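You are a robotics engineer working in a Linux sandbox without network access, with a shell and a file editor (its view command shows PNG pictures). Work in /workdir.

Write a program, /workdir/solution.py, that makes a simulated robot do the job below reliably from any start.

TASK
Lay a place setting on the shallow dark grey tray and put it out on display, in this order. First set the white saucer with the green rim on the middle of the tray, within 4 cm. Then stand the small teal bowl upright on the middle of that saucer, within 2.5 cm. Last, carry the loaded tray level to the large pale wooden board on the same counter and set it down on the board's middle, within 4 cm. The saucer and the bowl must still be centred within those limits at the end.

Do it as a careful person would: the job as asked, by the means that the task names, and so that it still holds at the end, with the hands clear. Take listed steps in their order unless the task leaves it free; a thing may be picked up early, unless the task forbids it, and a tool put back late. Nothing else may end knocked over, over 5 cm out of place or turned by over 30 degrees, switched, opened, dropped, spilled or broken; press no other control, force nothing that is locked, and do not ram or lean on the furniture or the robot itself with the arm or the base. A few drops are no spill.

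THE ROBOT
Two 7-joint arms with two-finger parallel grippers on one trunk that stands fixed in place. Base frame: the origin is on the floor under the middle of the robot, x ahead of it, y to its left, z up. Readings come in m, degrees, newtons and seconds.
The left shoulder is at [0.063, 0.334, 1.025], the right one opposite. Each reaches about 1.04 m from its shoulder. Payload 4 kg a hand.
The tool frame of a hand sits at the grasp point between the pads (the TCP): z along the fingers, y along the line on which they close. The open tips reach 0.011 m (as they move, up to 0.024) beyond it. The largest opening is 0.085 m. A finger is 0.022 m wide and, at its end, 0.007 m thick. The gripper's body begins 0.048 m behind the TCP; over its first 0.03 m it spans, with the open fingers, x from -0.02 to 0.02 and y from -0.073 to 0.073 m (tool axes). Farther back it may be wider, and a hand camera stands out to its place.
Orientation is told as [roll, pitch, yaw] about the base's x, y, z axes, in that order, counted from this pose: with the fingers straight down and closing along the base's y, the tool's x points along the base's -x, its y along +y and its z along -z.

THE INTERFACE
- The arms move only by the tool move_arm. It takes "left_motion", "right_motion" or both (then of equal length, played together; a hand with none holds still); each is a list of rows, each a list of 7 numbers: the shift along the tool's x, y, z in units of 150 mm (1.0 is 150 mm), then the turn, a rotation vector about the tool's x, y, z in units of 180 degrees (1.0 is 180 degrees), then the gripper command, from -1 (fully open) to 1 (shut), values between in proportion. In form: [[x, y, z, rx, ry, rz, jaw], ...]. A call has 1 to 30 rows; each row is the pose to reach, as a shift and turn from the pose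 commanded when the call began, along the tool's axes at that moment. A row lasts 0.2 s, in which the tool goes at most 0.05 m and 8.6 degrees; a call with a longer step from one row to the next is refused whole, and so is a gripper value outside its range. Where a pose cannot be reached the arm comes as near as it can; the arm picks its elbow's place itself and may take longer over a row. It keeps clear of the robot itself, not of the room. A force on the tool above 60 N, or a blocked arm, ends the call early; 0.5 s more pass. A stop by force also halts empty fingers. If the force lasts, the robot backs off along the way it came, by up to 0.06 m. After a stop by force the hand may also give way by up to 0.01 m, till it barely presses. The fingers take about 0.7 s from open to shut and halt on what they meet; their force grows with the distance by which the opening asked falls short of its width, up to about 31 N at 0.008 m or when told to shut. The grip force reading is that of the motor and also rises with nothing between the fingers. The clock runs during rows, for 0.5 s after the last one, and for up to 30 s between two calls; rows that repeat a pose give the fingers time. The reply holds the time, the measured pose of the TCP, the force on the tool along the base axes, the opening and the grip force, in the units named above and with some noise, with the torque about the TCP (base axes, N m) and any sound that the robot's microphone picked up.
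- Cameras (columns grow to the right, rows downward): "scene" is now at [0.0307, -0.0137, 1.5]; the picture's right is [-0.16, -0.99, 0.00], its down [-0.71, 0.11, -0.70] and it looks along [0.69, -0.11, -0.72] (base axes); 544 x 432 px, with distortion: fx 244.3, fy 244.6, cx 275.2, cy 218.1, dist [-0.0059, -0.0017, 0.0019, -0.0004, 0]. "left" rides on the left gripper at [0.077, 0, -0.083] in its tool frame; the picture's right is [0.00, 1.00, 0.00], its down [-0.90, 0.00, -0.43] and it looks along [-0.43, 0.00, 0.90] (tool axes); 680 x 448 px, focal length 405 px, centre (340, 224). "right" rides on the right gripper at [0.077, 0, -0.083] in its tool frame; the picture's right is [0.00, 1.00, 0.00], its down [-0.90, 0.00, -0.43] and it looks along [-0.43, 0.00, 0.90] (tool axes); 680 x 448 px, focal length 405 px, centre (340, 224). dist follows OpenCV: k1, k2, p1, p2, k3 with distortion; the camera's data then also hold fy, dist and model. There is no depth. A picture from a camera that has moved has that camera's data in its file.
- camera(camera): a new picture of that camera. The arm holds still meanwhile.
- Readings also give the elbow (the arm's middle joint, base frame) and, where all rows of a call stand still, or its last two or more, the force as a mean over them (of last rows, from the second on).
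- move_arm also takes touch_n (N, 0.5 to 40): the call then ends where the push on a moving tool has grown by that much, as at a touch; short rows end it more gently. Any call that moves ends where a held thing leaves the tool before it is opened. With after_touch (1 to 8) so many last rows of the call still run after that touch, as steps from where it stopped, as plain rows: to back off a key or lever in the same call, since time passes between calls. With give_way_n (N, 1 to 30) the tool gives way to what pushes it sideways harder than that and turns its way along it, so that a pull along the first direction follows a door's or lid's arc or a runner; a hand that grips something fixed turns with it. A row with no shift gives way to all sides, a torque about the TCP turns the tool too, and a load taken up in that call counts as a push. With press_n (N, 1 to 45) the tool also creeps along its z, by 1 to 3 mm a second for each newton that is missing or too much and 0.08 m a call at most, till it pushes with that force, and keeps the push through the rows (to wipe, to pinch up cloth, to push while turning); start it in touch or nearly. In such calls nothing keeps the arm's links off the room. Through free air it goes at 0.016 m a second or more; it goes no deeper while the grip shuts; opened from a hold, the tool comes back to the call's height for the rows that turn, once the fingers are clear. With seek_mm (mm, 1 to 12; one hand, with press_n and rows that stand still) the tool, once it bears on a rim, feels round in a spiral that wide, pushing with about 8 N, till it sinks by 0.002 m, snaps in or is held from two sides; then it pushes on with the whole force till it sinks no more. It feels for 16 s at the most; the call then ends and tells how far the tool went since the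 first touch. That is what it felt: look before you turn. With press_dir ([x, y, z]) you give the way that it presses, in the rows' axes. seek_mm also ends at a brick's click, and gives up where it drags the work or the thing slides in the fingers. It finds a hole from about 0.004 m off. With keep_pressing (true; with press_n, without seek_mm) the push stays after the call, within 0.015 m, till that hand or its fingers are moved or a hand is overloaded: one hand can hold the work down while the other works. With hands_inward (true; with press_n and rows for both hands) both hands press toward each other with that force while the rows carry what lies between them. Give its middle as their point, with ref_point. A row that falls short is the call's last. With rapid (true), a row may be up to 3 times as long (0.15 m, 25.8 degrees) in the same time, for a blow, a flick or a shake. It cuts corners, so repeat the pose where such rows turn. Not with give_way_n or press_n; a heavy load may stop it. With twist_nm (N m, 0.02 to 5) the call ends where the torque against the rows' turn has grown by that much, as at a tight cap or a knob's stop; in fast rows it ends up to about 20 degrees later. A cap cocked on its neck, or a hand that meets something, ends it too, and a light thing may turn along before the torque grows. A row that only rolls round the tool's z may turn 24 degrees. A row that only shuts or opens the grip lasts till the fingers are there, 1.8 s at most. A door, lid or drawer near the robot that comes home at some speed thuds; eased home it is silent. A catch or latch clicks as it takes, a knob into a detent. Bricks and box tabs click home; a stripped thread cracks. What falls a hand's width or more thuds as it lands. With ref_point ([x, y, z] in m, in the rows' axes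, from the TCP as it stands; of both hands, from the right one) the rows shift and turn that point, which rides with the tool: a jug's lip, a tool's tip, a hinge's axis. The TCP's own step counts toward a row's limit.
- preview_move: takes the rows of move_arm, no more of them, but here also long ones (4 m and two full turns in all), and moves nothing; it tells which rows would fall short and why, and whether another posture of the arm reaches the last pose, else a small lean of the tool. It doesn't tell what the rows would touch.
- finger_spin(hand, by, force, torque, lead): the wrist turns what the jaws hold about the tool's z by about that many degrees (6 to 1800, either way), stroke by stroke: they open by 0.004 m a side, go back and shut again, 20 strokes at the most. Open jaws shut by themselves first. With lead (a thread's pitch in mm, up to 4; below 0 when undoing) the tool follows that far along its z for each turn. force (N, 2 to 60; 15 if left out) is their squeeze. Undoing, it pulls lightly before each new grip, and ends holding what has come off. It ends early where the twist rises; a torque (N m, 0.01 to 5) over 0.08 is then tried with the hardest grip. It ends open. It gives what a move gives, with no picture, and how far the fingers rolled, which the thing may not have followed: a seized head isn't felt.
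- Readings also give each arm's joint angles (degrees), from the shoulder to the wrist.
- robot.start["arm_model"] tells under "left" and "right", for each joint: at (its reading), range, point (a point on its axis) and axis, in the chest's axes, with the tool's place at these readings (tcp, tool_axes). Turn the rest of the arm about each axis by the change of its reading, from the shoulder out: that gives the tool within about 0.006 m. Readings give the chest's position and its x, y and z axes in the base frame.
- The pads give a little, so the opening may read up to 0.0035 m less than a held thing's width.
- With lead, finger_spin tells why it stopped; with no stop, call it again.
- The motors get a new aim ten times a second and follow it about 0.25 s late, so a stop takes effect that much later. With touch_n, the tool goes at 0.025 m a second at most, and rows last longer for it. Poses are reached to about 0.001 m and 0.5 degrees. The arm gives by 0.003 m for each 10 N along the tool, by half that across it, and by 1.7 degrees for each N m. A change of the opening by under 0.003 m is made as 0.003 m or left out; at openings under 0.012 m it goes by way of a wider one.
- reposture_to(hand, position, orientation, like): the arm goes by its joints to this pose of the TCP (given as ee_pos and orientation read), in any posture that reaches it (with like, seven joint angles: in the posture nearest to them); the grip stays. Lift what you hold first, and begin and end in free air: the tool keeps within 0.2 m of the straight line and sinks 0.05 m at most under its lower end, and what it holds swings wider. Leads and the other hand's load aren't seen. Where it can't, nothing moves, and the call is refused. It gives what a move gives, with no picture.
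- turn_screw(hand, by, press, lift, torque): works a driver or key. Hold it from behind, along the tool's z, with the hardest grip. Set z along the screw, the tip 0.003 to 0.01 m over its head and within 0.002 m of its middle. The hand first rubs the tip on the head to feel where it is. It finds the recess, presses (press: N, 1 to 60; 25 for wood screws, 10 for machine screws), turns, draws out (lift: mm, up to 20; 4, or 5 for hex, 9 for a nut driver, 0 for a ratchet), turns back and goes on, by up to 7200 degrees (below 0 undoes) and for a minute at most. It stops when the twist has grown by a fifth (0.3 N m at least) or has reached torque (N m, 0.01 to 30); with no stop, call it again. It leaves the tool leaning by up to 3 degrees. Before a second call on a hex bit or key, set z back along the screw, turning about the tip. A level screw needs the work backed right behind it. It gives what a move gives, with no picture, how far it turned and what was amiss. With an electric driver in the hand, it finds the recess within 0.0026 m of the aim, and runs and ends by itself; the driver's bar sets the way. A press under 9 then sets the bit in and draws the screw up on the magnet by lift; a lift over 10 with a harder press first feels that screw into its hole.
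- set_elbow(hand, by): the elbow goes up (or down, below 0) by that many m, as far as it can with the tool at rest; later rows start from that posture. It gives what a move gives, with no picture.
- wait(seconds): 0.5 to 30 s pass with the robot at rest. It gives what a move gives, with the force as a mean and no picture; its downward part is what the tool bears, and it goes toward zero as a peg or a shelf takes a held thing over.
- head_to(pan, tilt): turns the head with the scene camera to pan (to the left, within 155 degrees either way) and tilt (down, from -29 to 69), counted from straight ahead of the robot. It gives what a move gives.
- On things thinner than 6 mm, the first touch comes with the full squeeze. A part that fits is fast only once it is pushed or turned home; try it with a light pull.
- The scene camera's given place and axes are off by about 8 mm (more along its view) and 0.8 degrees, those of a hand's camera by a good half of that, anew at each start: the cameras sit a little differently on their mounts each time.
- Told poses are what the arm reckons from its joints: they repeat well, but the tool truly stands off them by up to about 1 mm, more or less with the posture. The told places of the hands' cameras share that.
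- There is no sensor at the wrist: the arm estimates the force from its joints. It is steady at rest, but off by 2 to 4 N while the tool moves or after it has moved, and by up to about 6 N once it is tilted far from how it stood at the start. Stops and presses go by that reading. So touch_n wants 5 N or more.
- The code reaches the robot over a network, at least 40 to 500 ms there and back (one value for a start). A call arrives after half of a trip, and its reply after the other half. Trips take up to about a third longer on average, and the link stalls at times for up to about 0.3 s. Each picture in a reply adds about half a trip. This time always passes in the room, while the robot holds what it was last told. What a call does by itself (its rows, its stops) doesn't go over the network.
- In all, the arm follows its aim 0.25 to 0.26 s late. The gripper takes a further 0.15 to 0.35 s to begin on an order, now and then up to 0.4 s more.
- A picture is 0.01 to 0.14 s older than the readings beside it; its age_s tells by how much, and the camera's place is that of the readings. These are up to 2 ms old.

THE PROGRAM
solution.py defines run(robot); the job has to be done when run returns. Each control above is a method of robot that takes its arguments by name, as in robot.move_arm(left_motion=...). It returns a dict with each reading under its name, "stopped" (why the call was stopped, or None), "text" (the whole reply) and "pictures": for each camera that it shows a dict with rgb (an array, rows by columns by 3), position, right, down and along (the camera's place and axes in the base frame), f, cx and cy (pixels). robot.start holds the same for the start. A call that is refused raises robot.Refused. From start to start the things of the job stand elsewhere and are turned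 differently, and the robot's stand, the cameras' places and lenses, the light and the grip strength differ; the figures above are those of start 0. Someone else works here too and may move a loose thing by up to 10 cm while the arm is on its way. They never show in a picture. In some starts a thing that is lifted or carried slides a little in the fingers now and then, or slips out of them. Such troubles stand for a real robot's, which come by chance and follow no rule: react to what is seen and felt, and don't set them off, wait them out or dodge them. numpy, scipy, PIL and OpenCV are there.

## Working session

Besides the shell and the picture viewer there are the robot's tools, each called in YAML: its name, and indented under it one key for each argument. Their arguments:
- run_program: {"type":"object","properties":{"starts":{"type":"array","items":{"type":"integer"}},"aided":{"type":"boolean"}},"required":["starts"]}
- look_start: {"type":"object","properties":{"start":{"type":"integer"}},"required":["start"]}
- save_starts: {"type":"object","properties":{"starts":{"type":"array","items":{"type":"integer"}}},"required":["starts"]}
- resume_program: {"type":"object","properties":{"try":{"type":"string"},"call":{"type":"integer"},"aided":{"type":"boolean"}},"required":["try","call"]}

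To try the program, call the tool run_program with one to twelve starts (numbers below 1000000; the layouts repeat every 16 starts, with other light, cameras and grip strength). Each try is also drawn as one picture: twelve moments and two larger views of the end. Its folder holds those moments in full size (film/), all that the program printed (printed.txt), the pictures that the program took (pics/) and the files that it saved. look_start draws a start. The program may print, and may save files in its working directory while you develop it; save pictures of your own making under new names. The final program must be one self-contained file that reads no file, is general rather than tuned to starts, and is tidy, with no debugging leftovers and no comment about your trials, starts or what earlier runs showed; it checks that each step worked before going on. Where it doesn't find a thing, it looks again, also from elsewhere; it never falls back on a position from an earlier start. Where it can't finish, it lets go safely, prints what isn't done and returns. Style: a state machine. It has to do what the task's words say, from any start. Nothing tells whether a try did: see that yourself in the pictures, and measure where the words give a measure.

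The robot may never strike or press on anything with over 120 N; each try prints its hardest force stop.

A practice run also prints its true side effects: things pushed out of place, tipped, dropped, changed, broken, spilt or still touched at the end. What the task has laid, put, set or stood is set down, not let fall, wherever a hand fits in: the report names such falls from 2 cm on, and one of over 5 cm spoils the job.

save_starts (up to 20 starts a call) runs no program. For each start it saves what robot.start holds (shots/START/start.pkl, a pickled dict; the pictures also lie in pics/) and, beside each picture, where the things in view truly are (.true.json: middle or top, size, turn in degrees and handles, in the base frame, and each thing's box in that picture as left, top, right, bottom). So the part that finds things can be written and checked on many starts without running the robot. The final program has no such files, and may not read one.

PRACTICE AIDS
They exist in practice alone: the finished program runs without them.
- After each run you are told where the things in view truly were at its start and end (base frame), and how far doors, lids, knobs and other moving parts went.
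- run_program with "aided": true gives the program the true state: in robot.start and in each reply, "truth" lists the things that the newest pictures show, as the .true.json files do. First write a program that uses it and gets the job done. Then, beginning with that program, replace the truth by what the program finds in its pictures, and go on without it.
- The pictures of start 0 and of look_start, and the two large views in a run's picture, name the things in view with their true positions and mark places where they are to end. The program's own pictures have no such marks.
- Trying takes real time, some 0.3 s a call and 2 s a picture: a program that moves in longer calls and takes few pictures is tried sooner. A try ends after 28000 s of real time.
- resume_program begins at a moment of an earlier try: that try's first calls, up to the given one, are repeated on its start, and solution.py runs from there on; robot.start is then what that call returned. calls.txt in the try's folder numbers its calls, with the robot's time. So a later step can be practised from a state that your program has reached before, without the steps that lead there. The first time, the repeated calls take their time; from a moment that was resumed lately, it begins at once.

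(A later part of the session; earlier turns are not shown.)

```bash
cd /workdir; cat dev/p3_plan.py
```

```text
# ---------------------------------------------------------------------------------- planning

def hand_spheres(opening):
    """Spheres (x, y, z, radius) in the tool frame that cover hand, camera and wrist."""
    half = opening / 2
    tip = FINGER_REACH - 0.014 * (opening / FULL_OPENING) ** 3
    finger = [(0.0075, half + 0.0035, tip - 0.0035, 0.0035), (0.006, half + 0.005, tip - 0.02, 0.005),
              (0.005, half + 0.009, tip - 0.037, 0.009), (0.007, half + 0.026, tip - 0.05, 0.007),
              (0.007, 0.041 + 0.6 * half, -0.045 - 0.4 * half, 0.008),
              (0.007, 0.055 + 0.2 * half, -0.063 - 0.55 * half, 0.008)]
    spheres = [(sx * x, sy * y, z, r) for x, y, z, r in finger for sx in (1, -1) for sy in (1, -1)]
    spheres += [(0, 0, -0.055, 0.02), (0, 0, -0.085, 0.037), (0, 0, -0.115, 0.04)]
    spheres += [(0, 0, z, 0.048) for z in (-0.15, -0.19, -0.23, -0.27)]
    spheres += [(0, 0, -WRIST_TO_TCP, 0.062), (0.082, 0, -0.097, 0.028),
                (0.056, 0.03, -0.15, 0.024), (0.056, -0.03, -0.15, 0.024)]
    return np.array(spheres)


def elbow_of(hand, wrist):
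    """Where the elbow is when it stands highest."""
    shoulder = SHOULDER * [1, SIDE[hand], 1]
    span = min(np.linalg.norm(wrist - shoulder), UPPER_ARM + FOREARM)
    along = unit(wrist - shoulder)
    ahead = (UPPER_ARM ** 2 - FOREARM ** 2 + span ** 2) / (2 * span)
    aside = np.sqrt(max(UPPER_ARM ** 2 - ahead ** 2, 0))
    return shoulder + ahead * along + aside * unit(UP - along * along[2])


def strain(hand, tool):
    """A cost that grows as a tool pose nears the limits of the arm; infinite beyond them."""
    wrist = backed(tool, WRIST_TO_TCP)[:3, 3]
    stretch = wrist - SHOULDER * [1, SIDE[hand], 1]
    span = np.linalg.norm(stretch)
    if not 0.28 < span < 0.725 or np.hypot(*wrist[:2]) < 0.16:
        return np.inf
    forearm, across = unit(wrist - elbow_of(hand, wrist)), unit(np.cross(UP, stretch))
    wrist_turn = np.column_stack([np.cross(across, forearm), across, forearm]).T @ tool[:3, :3]
    bend = np.degrees(np.arccos(np.clip(wrist_turn[2, 2], -1, 1)))
    twist = np.degrees(np.arctan2(wrist_turn[0, 1] - wrist_turn[1, 0],
                                  -wrist_turn[0, 0] - wrist_turn[1, 1]))
    excess = [(span - 0.62) / 0.07, (0.42 - span) / 0.08, (bend - 80) / 25, (abs(twist) - 60) / 60,
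              (0.26 - wrist[0]) / 0.15]
    return float(np.sum(np.maximum(excess, 0) ** 2))


def box(frame, half, height):
    """The distance function of a box that stands on a pose."""
    def gap(points):
        beyond = np.abs(local(frame, points) - UP * height / 2) - [*half, height / 2]
        return np.linalg.norm(np.maximum(beyond, 0), axis=-1) + np.minimum(beyond.max(-1), 0)
    return gap


def drum(frame, radius, height):
    """The distance function of a cylinder that stands on a pose."""
    def gap(points):
        p = local(frame, points)
        beyond = np.stack([np.hypot(p[..., 0], p[..., 1]) - radius,
                           np.abs(p[..., 2] - height / 2) - height / 2], -1)
        return np.linalg.norm(np.maximum(beyond, 0), axis=-1) + np.minimum(beyond.max(-1), 0)
    return gap


def pan(frame):
    """The distance function of the tray: a box less its hollow."""
    outside = box(frame, TRAY_HALF, TRAY_HEIGHT)
    hollow = box(frame @ pose(UP * TRAY_FLOOR), TRAY_HALF - 0.009, 1.0)
    return lambda points: np.maximum(outside(points), -hollow(points))


SOLIDS = {
    "saucer": lambda frame: drum(frame, SAUCER_RADIUS, SAUCER_HEIGHT),
    "bowl": lambda frame: drum(frame, BOWL_RADIUS + 0.002, BOWL_HEIGHT),
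    "cup": lambda frame: drum(frame, CUP_RADIUS, CUP_HEIGHT),
    "tray": pan,
    "board": lambda frame: box(frame, BOARD_HALF, BOARD_HEIGHT),
}


class Room:
    """The furniture and the things as last seen."""

    def __init__(self):
        self.front = None
        self.things = {}

    def __getitem__(self, name):
        return self.things[name]

    def obstacles(self, without=()):
        """Pairs of a distance function and the clearance that is wanted from it."""
        def block(near, far, right, left, low, high):
            middle = [self.front + (near + far) / 2, (right + left) / 2, low]
            return box(pose(middle), [(far - near) / 2, (left - right) / 2], high - low)

        counter = block(0, 1, -2, 2, 0, COUNTER_Z)
        cabinets = block(CABINET_DEPTH, 1, -2, 2, CABINET_Z, 3)
        wall = block(COUNTER_DEPTH, 1, -2, 2, 0, 3)
        cooker_corner = block(0.15, 1, 0.58, 2, 0, COUNTER_Z + 0.22)
        phone_corner = block(0.41, 1, -2, -0.55, 0, COUNTER_Z + 0.18)
        fixed = [(counter, 0.008)] + [(b, 0.04) for b in (cabinets, wall, cooker_corner, phone_corner)]
        return fixed + [(SOLIDS[name](frame), 0.04 if name == "cup" else 0.015)
                        for name, frame in self.things.items() if name not in without]


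def crowding(spheres, poses, obstacles):
    """A cost for spheres that come close to obstacles at these poses; infinite at a collision."""
    centres = np.stack([placed(p, spheres[:, :3]) for p in poses])
    cost = 0.0
    for gap, wanted in obstacles:
        least = (gap(centres) - spheres[:, 3]).min()
        if least < -0.002:
            return np.inf
        cost += 6 * max(0.0, 1 - least / wanted) ** 2
    return cost


def hand_cost(hand, poses, opening, obstacles):
    cost = max(strain(hand, p) for p in poses)
    return cost + crowding(hand_spheres(opening), poses, obstacles) if cost < np.inf else cost


def rim_grip(azimuth, radius, height, dip, depth, side, lean=0.0):
    """The tool pose, in a thing's frame, that pinches its wall.

    The rim lies at this radius and height, and azimuth points from there to the middle. The wall
    falls inward by dip; the pads reach depth down it, leaning within its plane. side tells which
    way round the hand is.
    """
    inward = heading(azimuth)
    down = inward * np.cos(np.radians(dip)) - UP * np.sin(np.radians(dip))
    normal = np.cross(down, np.cross(UP, inward))
    axes = turn(normal, lean) @ np.column_stack([np.cross(side * normal, down), side * normal, down])
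    pad = FINGER_REACH - depth / 2
    corner = depth / 2 * np.cos(np.radians(lean)) + FINGER_HALF_WIDTH * abs(np.sin(np.radians(lean)))
    return pose(UP * height - inward * radius + down * (depth - corner) - axes[:, 2] * pad, axes)


def laying_grip(azimuth, side):
    """The steep tool pose at a saucer's rim that clears the surface on which it lies."""
    axes = rim_grip(azimuth, 0, 0, 50, 0, side)[:3, :3]
    return pose(UP * 0.0335 - heading(azimuth) * 0.075, axes)


@dataclass
class Transfer:
    """How one hand moves a dish, by tool poses in the dish's frame."""
    hand: str
    take: np.ndarray
    puts: list
    cost: float


@dataclass
class Haul:
    """How both hands move the tray: tool poses in its frame, and its yaw on the board."""
    grips: dict
    yaw: float
    cost: float


STANDOFF = 0.05
TAKE_OPENING = {"saucer": 0.030, "bowl": 0.038, "tray": 0.028}
SCOOP_OPENING = 0.018
LEAVE_OPENING = {"saucer": SCOOP_OPENING, "bowl": 0.022, "tray": 0.022}
HOVER = {"saucer": 0.075, "bowl": 0.03}
AZIMUTHS = range(0, 360, 15)


def parked(hand):
    return tool_pose([0.34, 0.56 * SIDE[hand], 1.22], 0, 35, 180 + 20 * SIDE[hand])


def approach_keys(tool):
    """The poses by which a hand comes to a grip: above, before and at it."""
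    before = backed(tool, STANDOFF)
    return [raised(before, max(0.03, COUNTER_Z + 0.17 - before[2, 3])), before, tool]


def free_routes(room, hand, start, end, opening):
    """Collision-free key poses for an empty hand from start to end, best first."""
    obstacles, routes = room.obstacles(), []
    for back, lift in product((0, 0.08, 0.16), (0, 0.06, 0.12)):
        keys = [moved(blend(start, end, share), [-back, 0, lift]) for share in (0.25, 0.75)] + [end]
        poses = densified([start] + keys)[1:]
        cost = crowding(hand_spheres(opening), poses, obstacles) + 12 * (back + lift)
        routes.append((cost + min(5, max(strain(hand, key) for key in keys[:2])), keys))
    return [keys for cost, keys in sorted(routes, key=lambda route: route[0]) if cost < np.inf]


def is_perched(saucer):
    return saucer[2, 3] > COUNTER_Z + CUP_HEIGHT - 0.02


def take_opening(room, name):
    lying = name == "saucer" and not is_perched(room[name])
    return SCOOP_OPENING if lying else TAKE_OPENING[name]


def dish_goal(room, name):
    frame, height = (room["tray"], TRAY_FLOOR) if name == "saucer" else (room["saucer"], SAUCER_WELL)
    return pose(placed(frame, UP * height))


def dish_styles(room, name):
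    """Pairs of grip lists, one grip per azimuth: for taking the dish and for putting it down."""
    for side in (1, -1):
        if name == "saucer":
            lying = [laying_grip(a, side) for a in AZIMUTHS]
            perched = [rim_grip(a, SAUCER_RADIUS, 0.020, 23, 0.022, side) for a in AZIMUTHS]
            yield perched if is_perched(room[name]) else lying, lying
        else:
            for lean in (0, 20, 40):
                grips = [rim_grip(a, BOWL_RADIUS - 0.0015, BOWL_HEIGHT, 72, 0.027, side, side * lean)
                         for a in AZIMUTHS]
                yield grips, grips


def put_costs(room, name, hand, puts):
    obstacles, goal = room.obstacles(without=[name, "saucer"]), dish_goal(room, name)
    return np.array([hand_cost(hand, approach_keys(goal @ put), LEAVE_OPENING[name], obstacles)
                     for put in puts])


def swing_costs(tool, grips):
    cosines = (np.einsum("ij,kij->k", tool[:3, :3], np.array(grips)[:, :3, :3]) - 1) / 2
    swings = np.degrees(np.arccos(np.clip(cosines, -1, 1)))
    return np.where(swings < 125, (swings / 70) ** 2, np.inf)


def put_choices(room, name, hand, tool, puts):
    """Tool poses that put the dish down on its goal, best first, for a hand that is at tool."""
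    costs = put_costs(room, name, hand, puts) + swing_costs(tool, puts)
    return [dish_goal(room, name) @ puts[k] for k in np.argsort(costs) if costs[k] < np.inf]


def transfers(room, name):
    """Ways to move a dish to its goal, best first."""
    obstacles, opening, found = room.obstacles(without=[name]), take_opening(room, name), []
    for hand, (takes, puts) in product(HANDS, dish_styles(room, name)):
        at_goal = put_costs(room, name, hand, puts)
        for take in takes:
            tool = room[name] @ take
            cost = (at_goal + swing_costs(tool, puts)).min()
            if cost < np.inf:
                cost += hand_cost(hand, approach_keys(tool), opening, obstacles)
            if cost < np.inf:
                found.append(Transfer(hand, take, puts, cost))
    return sorted(found, key=lambda plan: plan.cost)


def dish_route(room, name, hand, start, end, held):
    """Key poses from a lifted dish to its hover, as low as the things in between allow, or None.

    held is the dish's pose in the tool frame.
    """
    radius, height = (SAUCER_RADIUS, SAUCER_HEIGHT) if name == "saucer" else (BOWL_RADIUS, BOWL_HEIGHT)
    profile = ((radius, height), (0.8 * radius, 0.4 * height), (0.6 * radius, 0), (0.3 * radius, 0))
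    shell = np.array([heading(a) * r + UP * z for a in range(0, 360, 20) for r, z in profile])
    shell = np.column_stack([placed(held, shell), np.zeros(len(shell))])
    obstacles = room.obstacles(without=[name])
    for_dish = [(gap, min(wanted, 0.02)) for gap, wanted in obstacles]
    way = end[:3, 3] - start[:3, 3]
    across = np.cross(UP, way) / max(np.hypot(*way[:2]), 0.01)
    routes = []
    for aside, lift in product((0, 0.06, -0.06, 0.12, -0.12), (0, 0.025, 0.05, 0.08)):
        first = pose(start[:3, 3] + 0.45 * way + across * aside, blend(start, end, 0.15)[:3, :3])
        second = pose(start[:3, 3] + 0.8 * way + across * aside / 2, blend(start, end, 0.8)[:3, :3])
        first[2, 3], second[2, 3] = max(start[2, 3], end[2, 3]) + lift, end[2, 3] + lift
        keys = [raised(start, lift), first, second, end]
        poses = densified([start] + keys, step=0.02)[1:]
        cost = hand_cost(hand, poses, 0.004, obstacles) + crowding(shell, poses, for_dish)
        routes.append((cost + 4 * abs(aside) + 25 * lift, keys))
    cost, keys = min(routes, key=lambda route: route[0])
    return keys if cost < np.inf else None


CARRY_Z = COUNTER_Z + BOARD_HEIGHT + 0.016


def tray_keys(room, yaw):
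    """The tray's poses on its way: where it is, lifted, over the board and on it."""
    tray, (x, y) = room["tray"], room["board"][:2, 3]
    return [tray, level_pose(*tray[:2, 3], CARRY_Z, yaw_of(tray)), level_pose(x, y, CARRY_Z, yaw),
            level_pose(x, y, COUNTER_Z + BOARD_HEIGHT, yaw)]


def hauls(room):
    """Ways to carry the tray by two opposite walls, best first."""
    tray = room["tray"]
    around = room.obstacles(without=["tray", "saucer", "bowl"])
    load = [(SOLIDS[name](room[name]), 0.012) for name in ("saucer", "bowl")]
    edge = np.array([[*(TRAY_HALF * np.clip(heading(a)[:2] * 1.5, -1, 1)), TRAY_HEIGHT, 0]
                     for a in range(0, 360, 10)])
    found = []
    for swing in range(-75, 76, 15):
        yaw = yaw_of(tray) + swing
        keys = tray_keys(room, yaw)
        way = densified(keys, step=0.1, swing=20)
        askew = abs((yaw - yaw_of(room["board"]) + 45) % 90 - 45)
        common = crowding(edge, densified(keys)[1:], around[1:]) + (swing / 45) ** 2 + (askew / 45) ** 2
        for wall, slide in product(range(0, 360, 90), (0, 0.035, -0.035)):
            grips, cost = {}, common + 12 * abs(slide)
            for hand, azimuth in zip(HANDS, (wall, wall + 180)):
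                if cost < np.inf:
                    part, grips[hand] = best_tray_grip(hand, azimuth, slide, way, around, load)
                    cost += part
            if cost < np.inf and all((p @ grips["left"])[1, 3] > (p @ grips["right"])[1, 3] for p in keys):
                found.append(Haul(grips, yaw, cost))
    return sorted(found, key=lambda plan: plan.cost)


def best_tray_grip(hand, azimuth, slide, way, around, load):
    """The cost and the pose of the best lean for one hand at one wall, over the tray's whole way."""
    radius = TRAY_HALF[azimuth // 90 % 2] - 0.0015
    options = []
    for side, lean in product((1, -1), (10, 25, 40, 55)):
        grip = rim_grip(azimuth, radius, TRAY_HEIGHT, 90, 0.0145, side, side * lean)
        grip = moved(grip, slide * heading(azimuth + 90))
        coming = approach_keys(way[0] @ grip)
        poses = coming + [p @ grip for p in way[1:]] + approach_keys(way[-1] @ grip)[:2]
        cost = hand_cost(hand, poses, TAKE_OPENING["tray"], around) + (lean / 70) ** 2
        if cost < np.inf:
            cost += crowding(hand_spheres(TAKE_OPENING["tray"]), densified(coming[1:], step=0.015), load)
        options.append((cost, grip))
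    return min(options, key=lambda option: option[0])
```

```bash
cd /workdir; cat dev/p4_stub.py dev/p5_job.py dev/spy.py
```

```text
import pickle
NM={'saucer':'saucer','cookie sheet':'tray','dip bowl':'bowl','spare shelf board':'board','scoop cup':'cup'}
class Eyes:
    def __init__(s,robot,arms,room): s.robot=robot; s.arms=arms; s.room=room
    def adopt(s,c,p): return p
    def snap(s,c): return s.robot.camera(camera=c)['pictures'][c]
    def turn_head(s,pan,tilt): s.arms.readings=s.robot.head_to(pan=pan,tilt=tilt)
    def calibrate(s,pics): s.room.front=s.robot.first['saucer']['centre'][0]-0.12
    def find(s,name,pics,near=None):
        t=s.robot.known[name]; z=t['centre'][2]-t['size'][2]/2
        return level_pose(*t['centre'][:2],z,t['yaw'] if name in('tray','board') else 0)
    def survey(s,pics):
        for n in NM.values(): s.room.things[n]=s.find(n,pics)
        return []
# ----------------------------------------------------------------------------- state machine

class Job:
    """The states of the job. Each state's method returns the name of the next state."""

    MAX_ROUNDS = 14
    NEEDED = ("board", "tray", "saucer", "bowl")
    # What is laid on what, the limit of the task, and the offset above which it is redone (m).
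    STEPS = (("saucer", "tray", 0.04, 0.025), ("bowl", "saucer", 0.025, 0.016),
             ("tray", "board", 0.04, 0.025))

    def __init__(self, robot):
        self.arms, self.room = Arms(robot), Room()
        self.eyes = Eyes(robot, self.arms, self.room)
        self.rounds = 0
        self.undone = [name for name, *_ in self.STEPS]
        self.name = self.plan = self.held = self.put = None

    def run(self):
        state = "set_up"
        while state != "end":
            print(f"{self.arms.readings['t']:6.1f} s  {state}")
            try:
                state = getattr(self, state)()
            except (Setback, self.arms.robot.Refused) as trouble:
                print(f"  setback: {trouble}")
                state = "end" if state in ("let_go", "give_up") else "let_go"
        for name, base, *_ in self.STEPS:
            if name in self.undone:
                print(f"NOT DONE: the {name} is not confirmed on the middle of the {base}")
        if not self.undone:
            print("done")

    # Looking and choosing.

    def set_up(self):
        pictures = [self.eyes.adopt(hand, self.arms.robot.start["pictures"][hand]) for hand in HANDS]
        for x, z, pitch, yaw in ((0.44, 1.14, 0, 0), (0.50, 1.15, 20, 90), (0.47, 1.14, 25, 180),
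                                 (0.57, 1.14, 45, 180)):
            views = {}
            for hand in HANDS:
                tool = tool_pose([x, 0.17 + 0.18 * SIDE[hand], z], 0, 0, yaw * SIDE[hand])
                views[hand] = [pose(tool[:3, 3], turn([0, 1, 0], -pitch) @ tool[:3, :3])]
            self.arms.glide(views)
            pictures += [self.eyes.snap(hand) for hand in HANDS]
        self.arms.glide({hand: [parked(hand)] for hand in HANDS})
        for hand in HANDS:
            self.arms.rest(hand)
        self.eyes.turn_head(-5, 45)
        self.eyes.calibrate(pictures + [self.eyes.snap("scene")])
        return "look"

    def look(self):
        self.rounds += 1
        self.undone = [name for name, *_ in self.STEPS]
        self.park()
        self.survey()
        to_do, self.undone = [], []
        for name, base, limit, wanted in self.STEPS:
            miss = self.miss(name, base)
            print(f"  {name} on the {base}: " + (f"{miss * 1000:.0f} mm off" if miss < np.inf else "no"))
            if miss > limit:
                self.undone.append(name)
            if miss > (wanted if self.rounds <= self.MAX_ROUNDS // 2 else limit):
                to_do.append(name)
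        if "saucer" in to_do and "saucer" not in self.undone and "bowl" not in self.undone:
            to_do.remove("saucer")
        if not to_do or self.rounds > self.MAX_ROUNDS:
            return "end"
        self.name = to_do[0]
        return "take_tray" if self.name == "tray" else "take_dish"

    def miss(self, name, base):
        """How far a thing is from the middle of its base; infinite if it doesn't rest flat on it."""
        height = {"tray": TRAY_FLOOR, "saucer": SAUCER_WELL, "board": BOARD_HEIGHT}[base]
        x, y, z = local(self.room[base], self.room[name][:3, 3])
        flat = self.room[name][:3, 2] @ self.room[base][:3, 2] > np.cos(np.radians(10))
        return np.hypot(x, y) if abs(z - height) < 0.012 and flat and np.hypot(x, y) < 0.15 else np.inf

    def survey(self):
        self.room.things.clear()
        missing = self.eyes.survey([self.eyes.snap("scene")])
        if missing:
            raise Setback(f"not found: {', '.join(missing)}")

    def confirm(self, name, cameras):
        """Looks at a thing again and returns how far it is from where it was thought to be."""
        before = self.room[name]
        now = self.eyes.find(name, [self.eyes.snap(camera) for camera in cameras], near=before)
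        if now is None:
            raise Setback(f"the {name} is not where it was")
        self.room.things[name] = now
        return distance(before, now) + 0.002 * angle_between(before, now)

    # Moving empty hands.

    def travel(self, targets):
        routes = {}
        for hand, target in targets.items():
            choices = free_routes(self.room, hand, self.arms.aim[hand], target, self.arms.opening[hand])
            routes[hand] = next((r for r in choices if self.arms.can_follow({hand: r})), None)
            if routes[hand] is None:
                raise Setback(f"no free way for the {hand} hand")
        self.arms.go(routes)

    def park(self):
        away = {hand: parked(hand) for hand in HANDS if distance(self.arms.aim[hand], parked(hand)) > 0.02}
        if away:
            self.travel(away)
        for hand in HANDS:
            self.arms.rest(hand)

    def close_in(self, name, grips, opening):
        """Brings open fingers around a thing's rim, looking on the way; False if it has moved."""
        def key(index):
            return {hand: [approach_keys(self.room[name] @ grip)[index]] for hand, grip in grips.items()}

        self.arms.opening.update({hand: opening for hand in grips})
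        self.travel({hand: keys[0] for hand, keys in key(0).items()})
        if self.confirm(name, grips) > 0.02:
            return False
        self.arms.go(key(1), step=0.02, touch_n=12)
        if self.confirm(name, grips) > 0.012:
            self.arms.go({hand: [raised(self.arms.aim[hand], 0.06)] for hand in grips})
            return False
        before, at = key(1), key(2)
        stopped = self.arms.glide({hand: before[hand] + at[hand] for hand in grips}, step=0.005, touch_n=7)
        if stopped and any(distance(self.arms.aim[hand], at[hand][0]) > 0.005 for hand in grips):
            raise Setback(f"the fingers met something on the way to the {name}")
        return True

    def pinch(self, hands):
        self.arms.set_fingers(hands, 0)
        self.check_hold(hands)

    def check_hold(self, hands):
        if not all(self.arms.holds(hand) for hand in hands):
            raise Setback(f"the {self.name} is not in the fingers")

    def back_off(self, hands):
        keys = {hand: approach_keys(self.arms.aim[hand]) for hand in hands}
        self.arms.glide({hand: [keys[hand][1]] for hand in hands}, step=0.012)
        self.arms.glide({hand: [keys[hand][0]] for hand in hands}, step=0.025)

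    # The saucer and the bowl.

    def take_dish(self):
        name, room = self.name, self.room
        for plan in transfers(room, name)[:12]:
            take = room[name] @ plan.take
            put = put_choices(room, name, plan.hand, take, plan.puts)[0]
            if self.arms.can_follow({plan.hand: [*approach_keys(take), raised(put, HOVER[name]), put]}):
                break
        else:
            raise Setback(f"no grip for the {name}")
        self.plan, hand = plan, plan.hand
        if not self.close_in(name, {hand: plan.take}, take_opening(room, name)):
            print(f"  the {name} has been moved")
            return "look"
        self.pinch([hand])
        self.held, lift = np.linalg.inv(plan.take), 0.04
        if name == "saucer":
            self.held = np.linalg.inv(rim_grip(0, SAUCER_RADIUS, 0.020, 23, 0.022, np.sign(plan.take[2, 1])))
            lift = 0.022 if is_perched(room[name]) else HOVER[name]
        del room.things[name]
        self.arms.go({hand: [raised(self.arms.aim[hand], lift)]}, step=0.008)
        self.check_hold([hand])
        return "carry_dish"

    def carry_dish(self):
        name, hand = self.name, self.plan.hand
        base = "tray" if name == "saucer" else "saucer"
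        for _ in range(4):
            start = self.arms.aim[hand]
            for put in put_choices(self.room, name, hand, start, self.plan.puts)[:6]:
                keys = dish_route(self.room, name, hand, start, raised(put, HOVER[name]), self.held)
                if keys and self.arms.can_follow({hand: keys + [put]}):
                    break
            else:
                raise Setback(f"no way to the {base}")
            self.arms.go({hand: keys}, step=0.02, swing=4)
            self.check_hold([hand])
            goal = dish_goal(self.room, name)
            if self.confirm(base, ["scene", hand]) < 0.015:
                self.put = moved(put, dish_goal(self.room, name)[:3, 3] - goal[:3, 3])
                return "lay_saucer" if name == "saucer" else "stand_bowl"
            print(f"  the {base} has been moved")
        raise Setback(f"the {base} doesn't stay put")

    def lay_saucer(self):
        """Touches down with the far edge, then lets the near rim ride down on the lower finger."""
        hand = self.plan.hand
        self.arms.go({hand: [raised(self.put, HOVER["saucer"])]}, step=0.01)
        self.arms.glide({hand: [raised(self.put, 0.028)]}, step=0.005, touch_n=9)
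        self.arms.set_fingers([hand], LEAVE_OPENING["saucer"])
        self.arms.glide({hand: [self.put]}, step=0.004, touch_n=6)
        self.back_off([hand])
        return "look"

    def stand_bowl(self):
        hand = self.plan.hand
        self.arms.go({hand: [raised(self.put, HOVER["bowl"])]}, step=0.01)
        self.arms.glide({hand: [raised(self.put, -0.004)]}, step=0.003, touch_n=5)
        self.arms.set_fingers([hand], LEAVE_OPENING["bowl"])
        self.back_off([hand])
        return "look"

    # The tray.

    def take_tray(self):
        for plan in hauls(self.room)[:12]:
            way = densified(tray_keys(self.room, plan.yaw), step=0.15)
            routes = {hand: approach_keys(way[0] @ grip) + [p @ grip for p in way[1:]]
                      for hand, grip in plan.grips.items()}
            if self.arms.can_follow(routes):
                break
        else:
            raise Setback("no grip for the tray")
        self.plan = plan
        if not self.close_in("tray", plan.grips, TAKE_OPENING["tray"]):
            print("  the tray has been moved")
            return "look"
        self.pinch(HANDS)
        self.held = {hand: np.linalg.inv(self.room["tray"]) @ self.arms.aim[hand] for hand in HANDS}
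        self.move_tray(tray_keys(self.room, plan.yaw)[1], step=0.008)
        return "carry_tray"

    def move_tray(self, end, step):
        start = self.room["tray"]
        way = [blend(start, end, s) for s in eased(int(1.5 * steps_needed(start, end, step, 4)) + 1)]
        stopped = self.arms.play({hand: [p @ grip for p in way + [end]] for hand, grip in self.held.items()})
        self.room.things["tray"] = end
        if stopped:
            raise Setback(stopped)
        self.check_hold(HANDS)

    def carry_tray(self):
        for _ in range(4):
            over, down = tray_keys(self.room, self.plan.yaw)[2:]
            if not self.arms.can_follow({h: [over @ grip, down @ grip] for h, grip in self.held.items()}):
                raise Setback("the board is out of reach with this grip")
            self.move_tray(over, step=0.028)
            if self.confirm("board", ["scene", *HANDS]) < 0.012:
                return "lower_tray"
            print("  the board has been moved")
        raise Setback("the board doesn't stay put")

    def lower_tray(self):
        down = raised(tray_keys(self.room, self.plan.yaw)[3], -0.002)
        self.arms.glide({hand: [down @ grip] for hand, grip in self.held.items()}, step=0.003, touch_n=7)
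        self.arms.set_fingers(HANDS, LEAVE_OPENING["tray"])
        self.back_off(HANDS)
        self.room.things = {name: self.room[name] for name in ("board", "cup") if name in self.room.things}
        return "look"

    # Trouble.

    def let_go(self):
        """Sets down whatever is held, opens, and brings the hands up clear of the things."""
        holding = [hand for hand in HANDS if self.arms.holds(hand)]
        if holding:
            self.arms.glide({hand: [raised(self.arms.aim[hand], -0.15)] for hand in holding},
                            step=0.004, touch_n=6)
        low = [hand for hand in HANDS if self.arms.aim[hand][2, 3] < COUNTER_Z + 0.16]
        shut = [hand for hand in HANDS if self.arms.opening[hand] == 0]
        if shut:
            self.arms.set_fingers(shut, 0.022)
        if low:
            self.back_off(low)
        return "look" if self.rounds <= self.MAX_ROUNDS else "end"


def run(robot):
    Job(robot).run()


import pickle, time
_NM={'saucer':'saucer','cookie sheet':'tray','dip bowl':'bowl','spare shelf board':'board','scoop cup':'cup'}
class Spy:
    def __init__(s,r):
        s.r=r; s.start=r.start; s.Refused=r.Refused; s.known={}; s.log=[]; s.last=r.start; s.n=0; s.tag='start'; s.shown={}
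        s.see(r.start); s.first=dict(s.known)
        for c,p in r.start['pictures'].items(): s.keep(c,p)
    def keep(s,c,p):
        q=dict(p); q['rgb']=cv2.imencode('.png',p['rgb'],[cv2.IMWRITE_PNG_COMPRESSION,1])[1]
        s.log.append(dict(cam=c,pic=q,truth=dict(s.known),n=s.n,tag=s.tag,readings={k:v for k,v in s.last.items() if k not in('pictures','truth','text','arm_model')}))
    def see(s,rep):
        for t in rep.get('truth',[]):
            if t['name'] in _NM: s.known[_NM[t['name']]]=t
    def changes(s):
        out=''
        for n,t in s.known.items():
            o=s.shown.get(n)
            if o is None or np.abs(np.array(o['centre'])-t['centre']).max()>0.0015 or abs(o['tilt']-t['tilt'])>1 or abs(o['yaw']-t['yaw'])>2:
                out+=f" {n}{t['centre']}y{t['yaw']:.0f}t{t['tilt']}"; s.shown[n]=t
        return out
    def __getattr__(s,name):
        f=getattr(s.r,name)
        def g(**kw):
            rep=f(**kw); s.n+=1; s.see(rep)
            if 't' in rep: s.last=rep
            if name=='camera': s.keep(kw['camera'],rep['pictures'][kw['camera']])
            if name=='preview_move' and 'short' in rep['text']: print('     #',s.n,'preview',rep['text'][:200])
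            if name in('move_arm','reposture_to'):
                hs=[h for h in HANDS if h+'_motion' in kw or kw.get('hand')==h]
                print('     #',s.n,' | '.join(f"{h[0]} {rep[h+'_ee_pos']} Fz{rep[h+'_ft_force'][2]} g{rep[h+'_finger_gap']} q{[round(x) for x in rep[h+'_joint angles']]}" for h in hs),(rep['stopped'] or '')[:90],rep.get('sound') or '',s.changes())
            else:
                c=s.changes()
                if c: print('     #',s.n,name,c)
            return rep
        return g
def run(robot):
    spy=Spy(robot); job=Job(spy)
    for st in ('set_up','look','take_dish','carry_dish','take_tray','carry_tray'):
        def wrap(st=st,f=getattr(job,st)):
            spy.tag=st+':'+str(job.name); return f()
        setattr(job,st,wrap)
    try: job.run()
    finally:
        pickle.dump(spy.log,open('log.pkl','wb')); print('cpu',round(time.process_time(),1))
```

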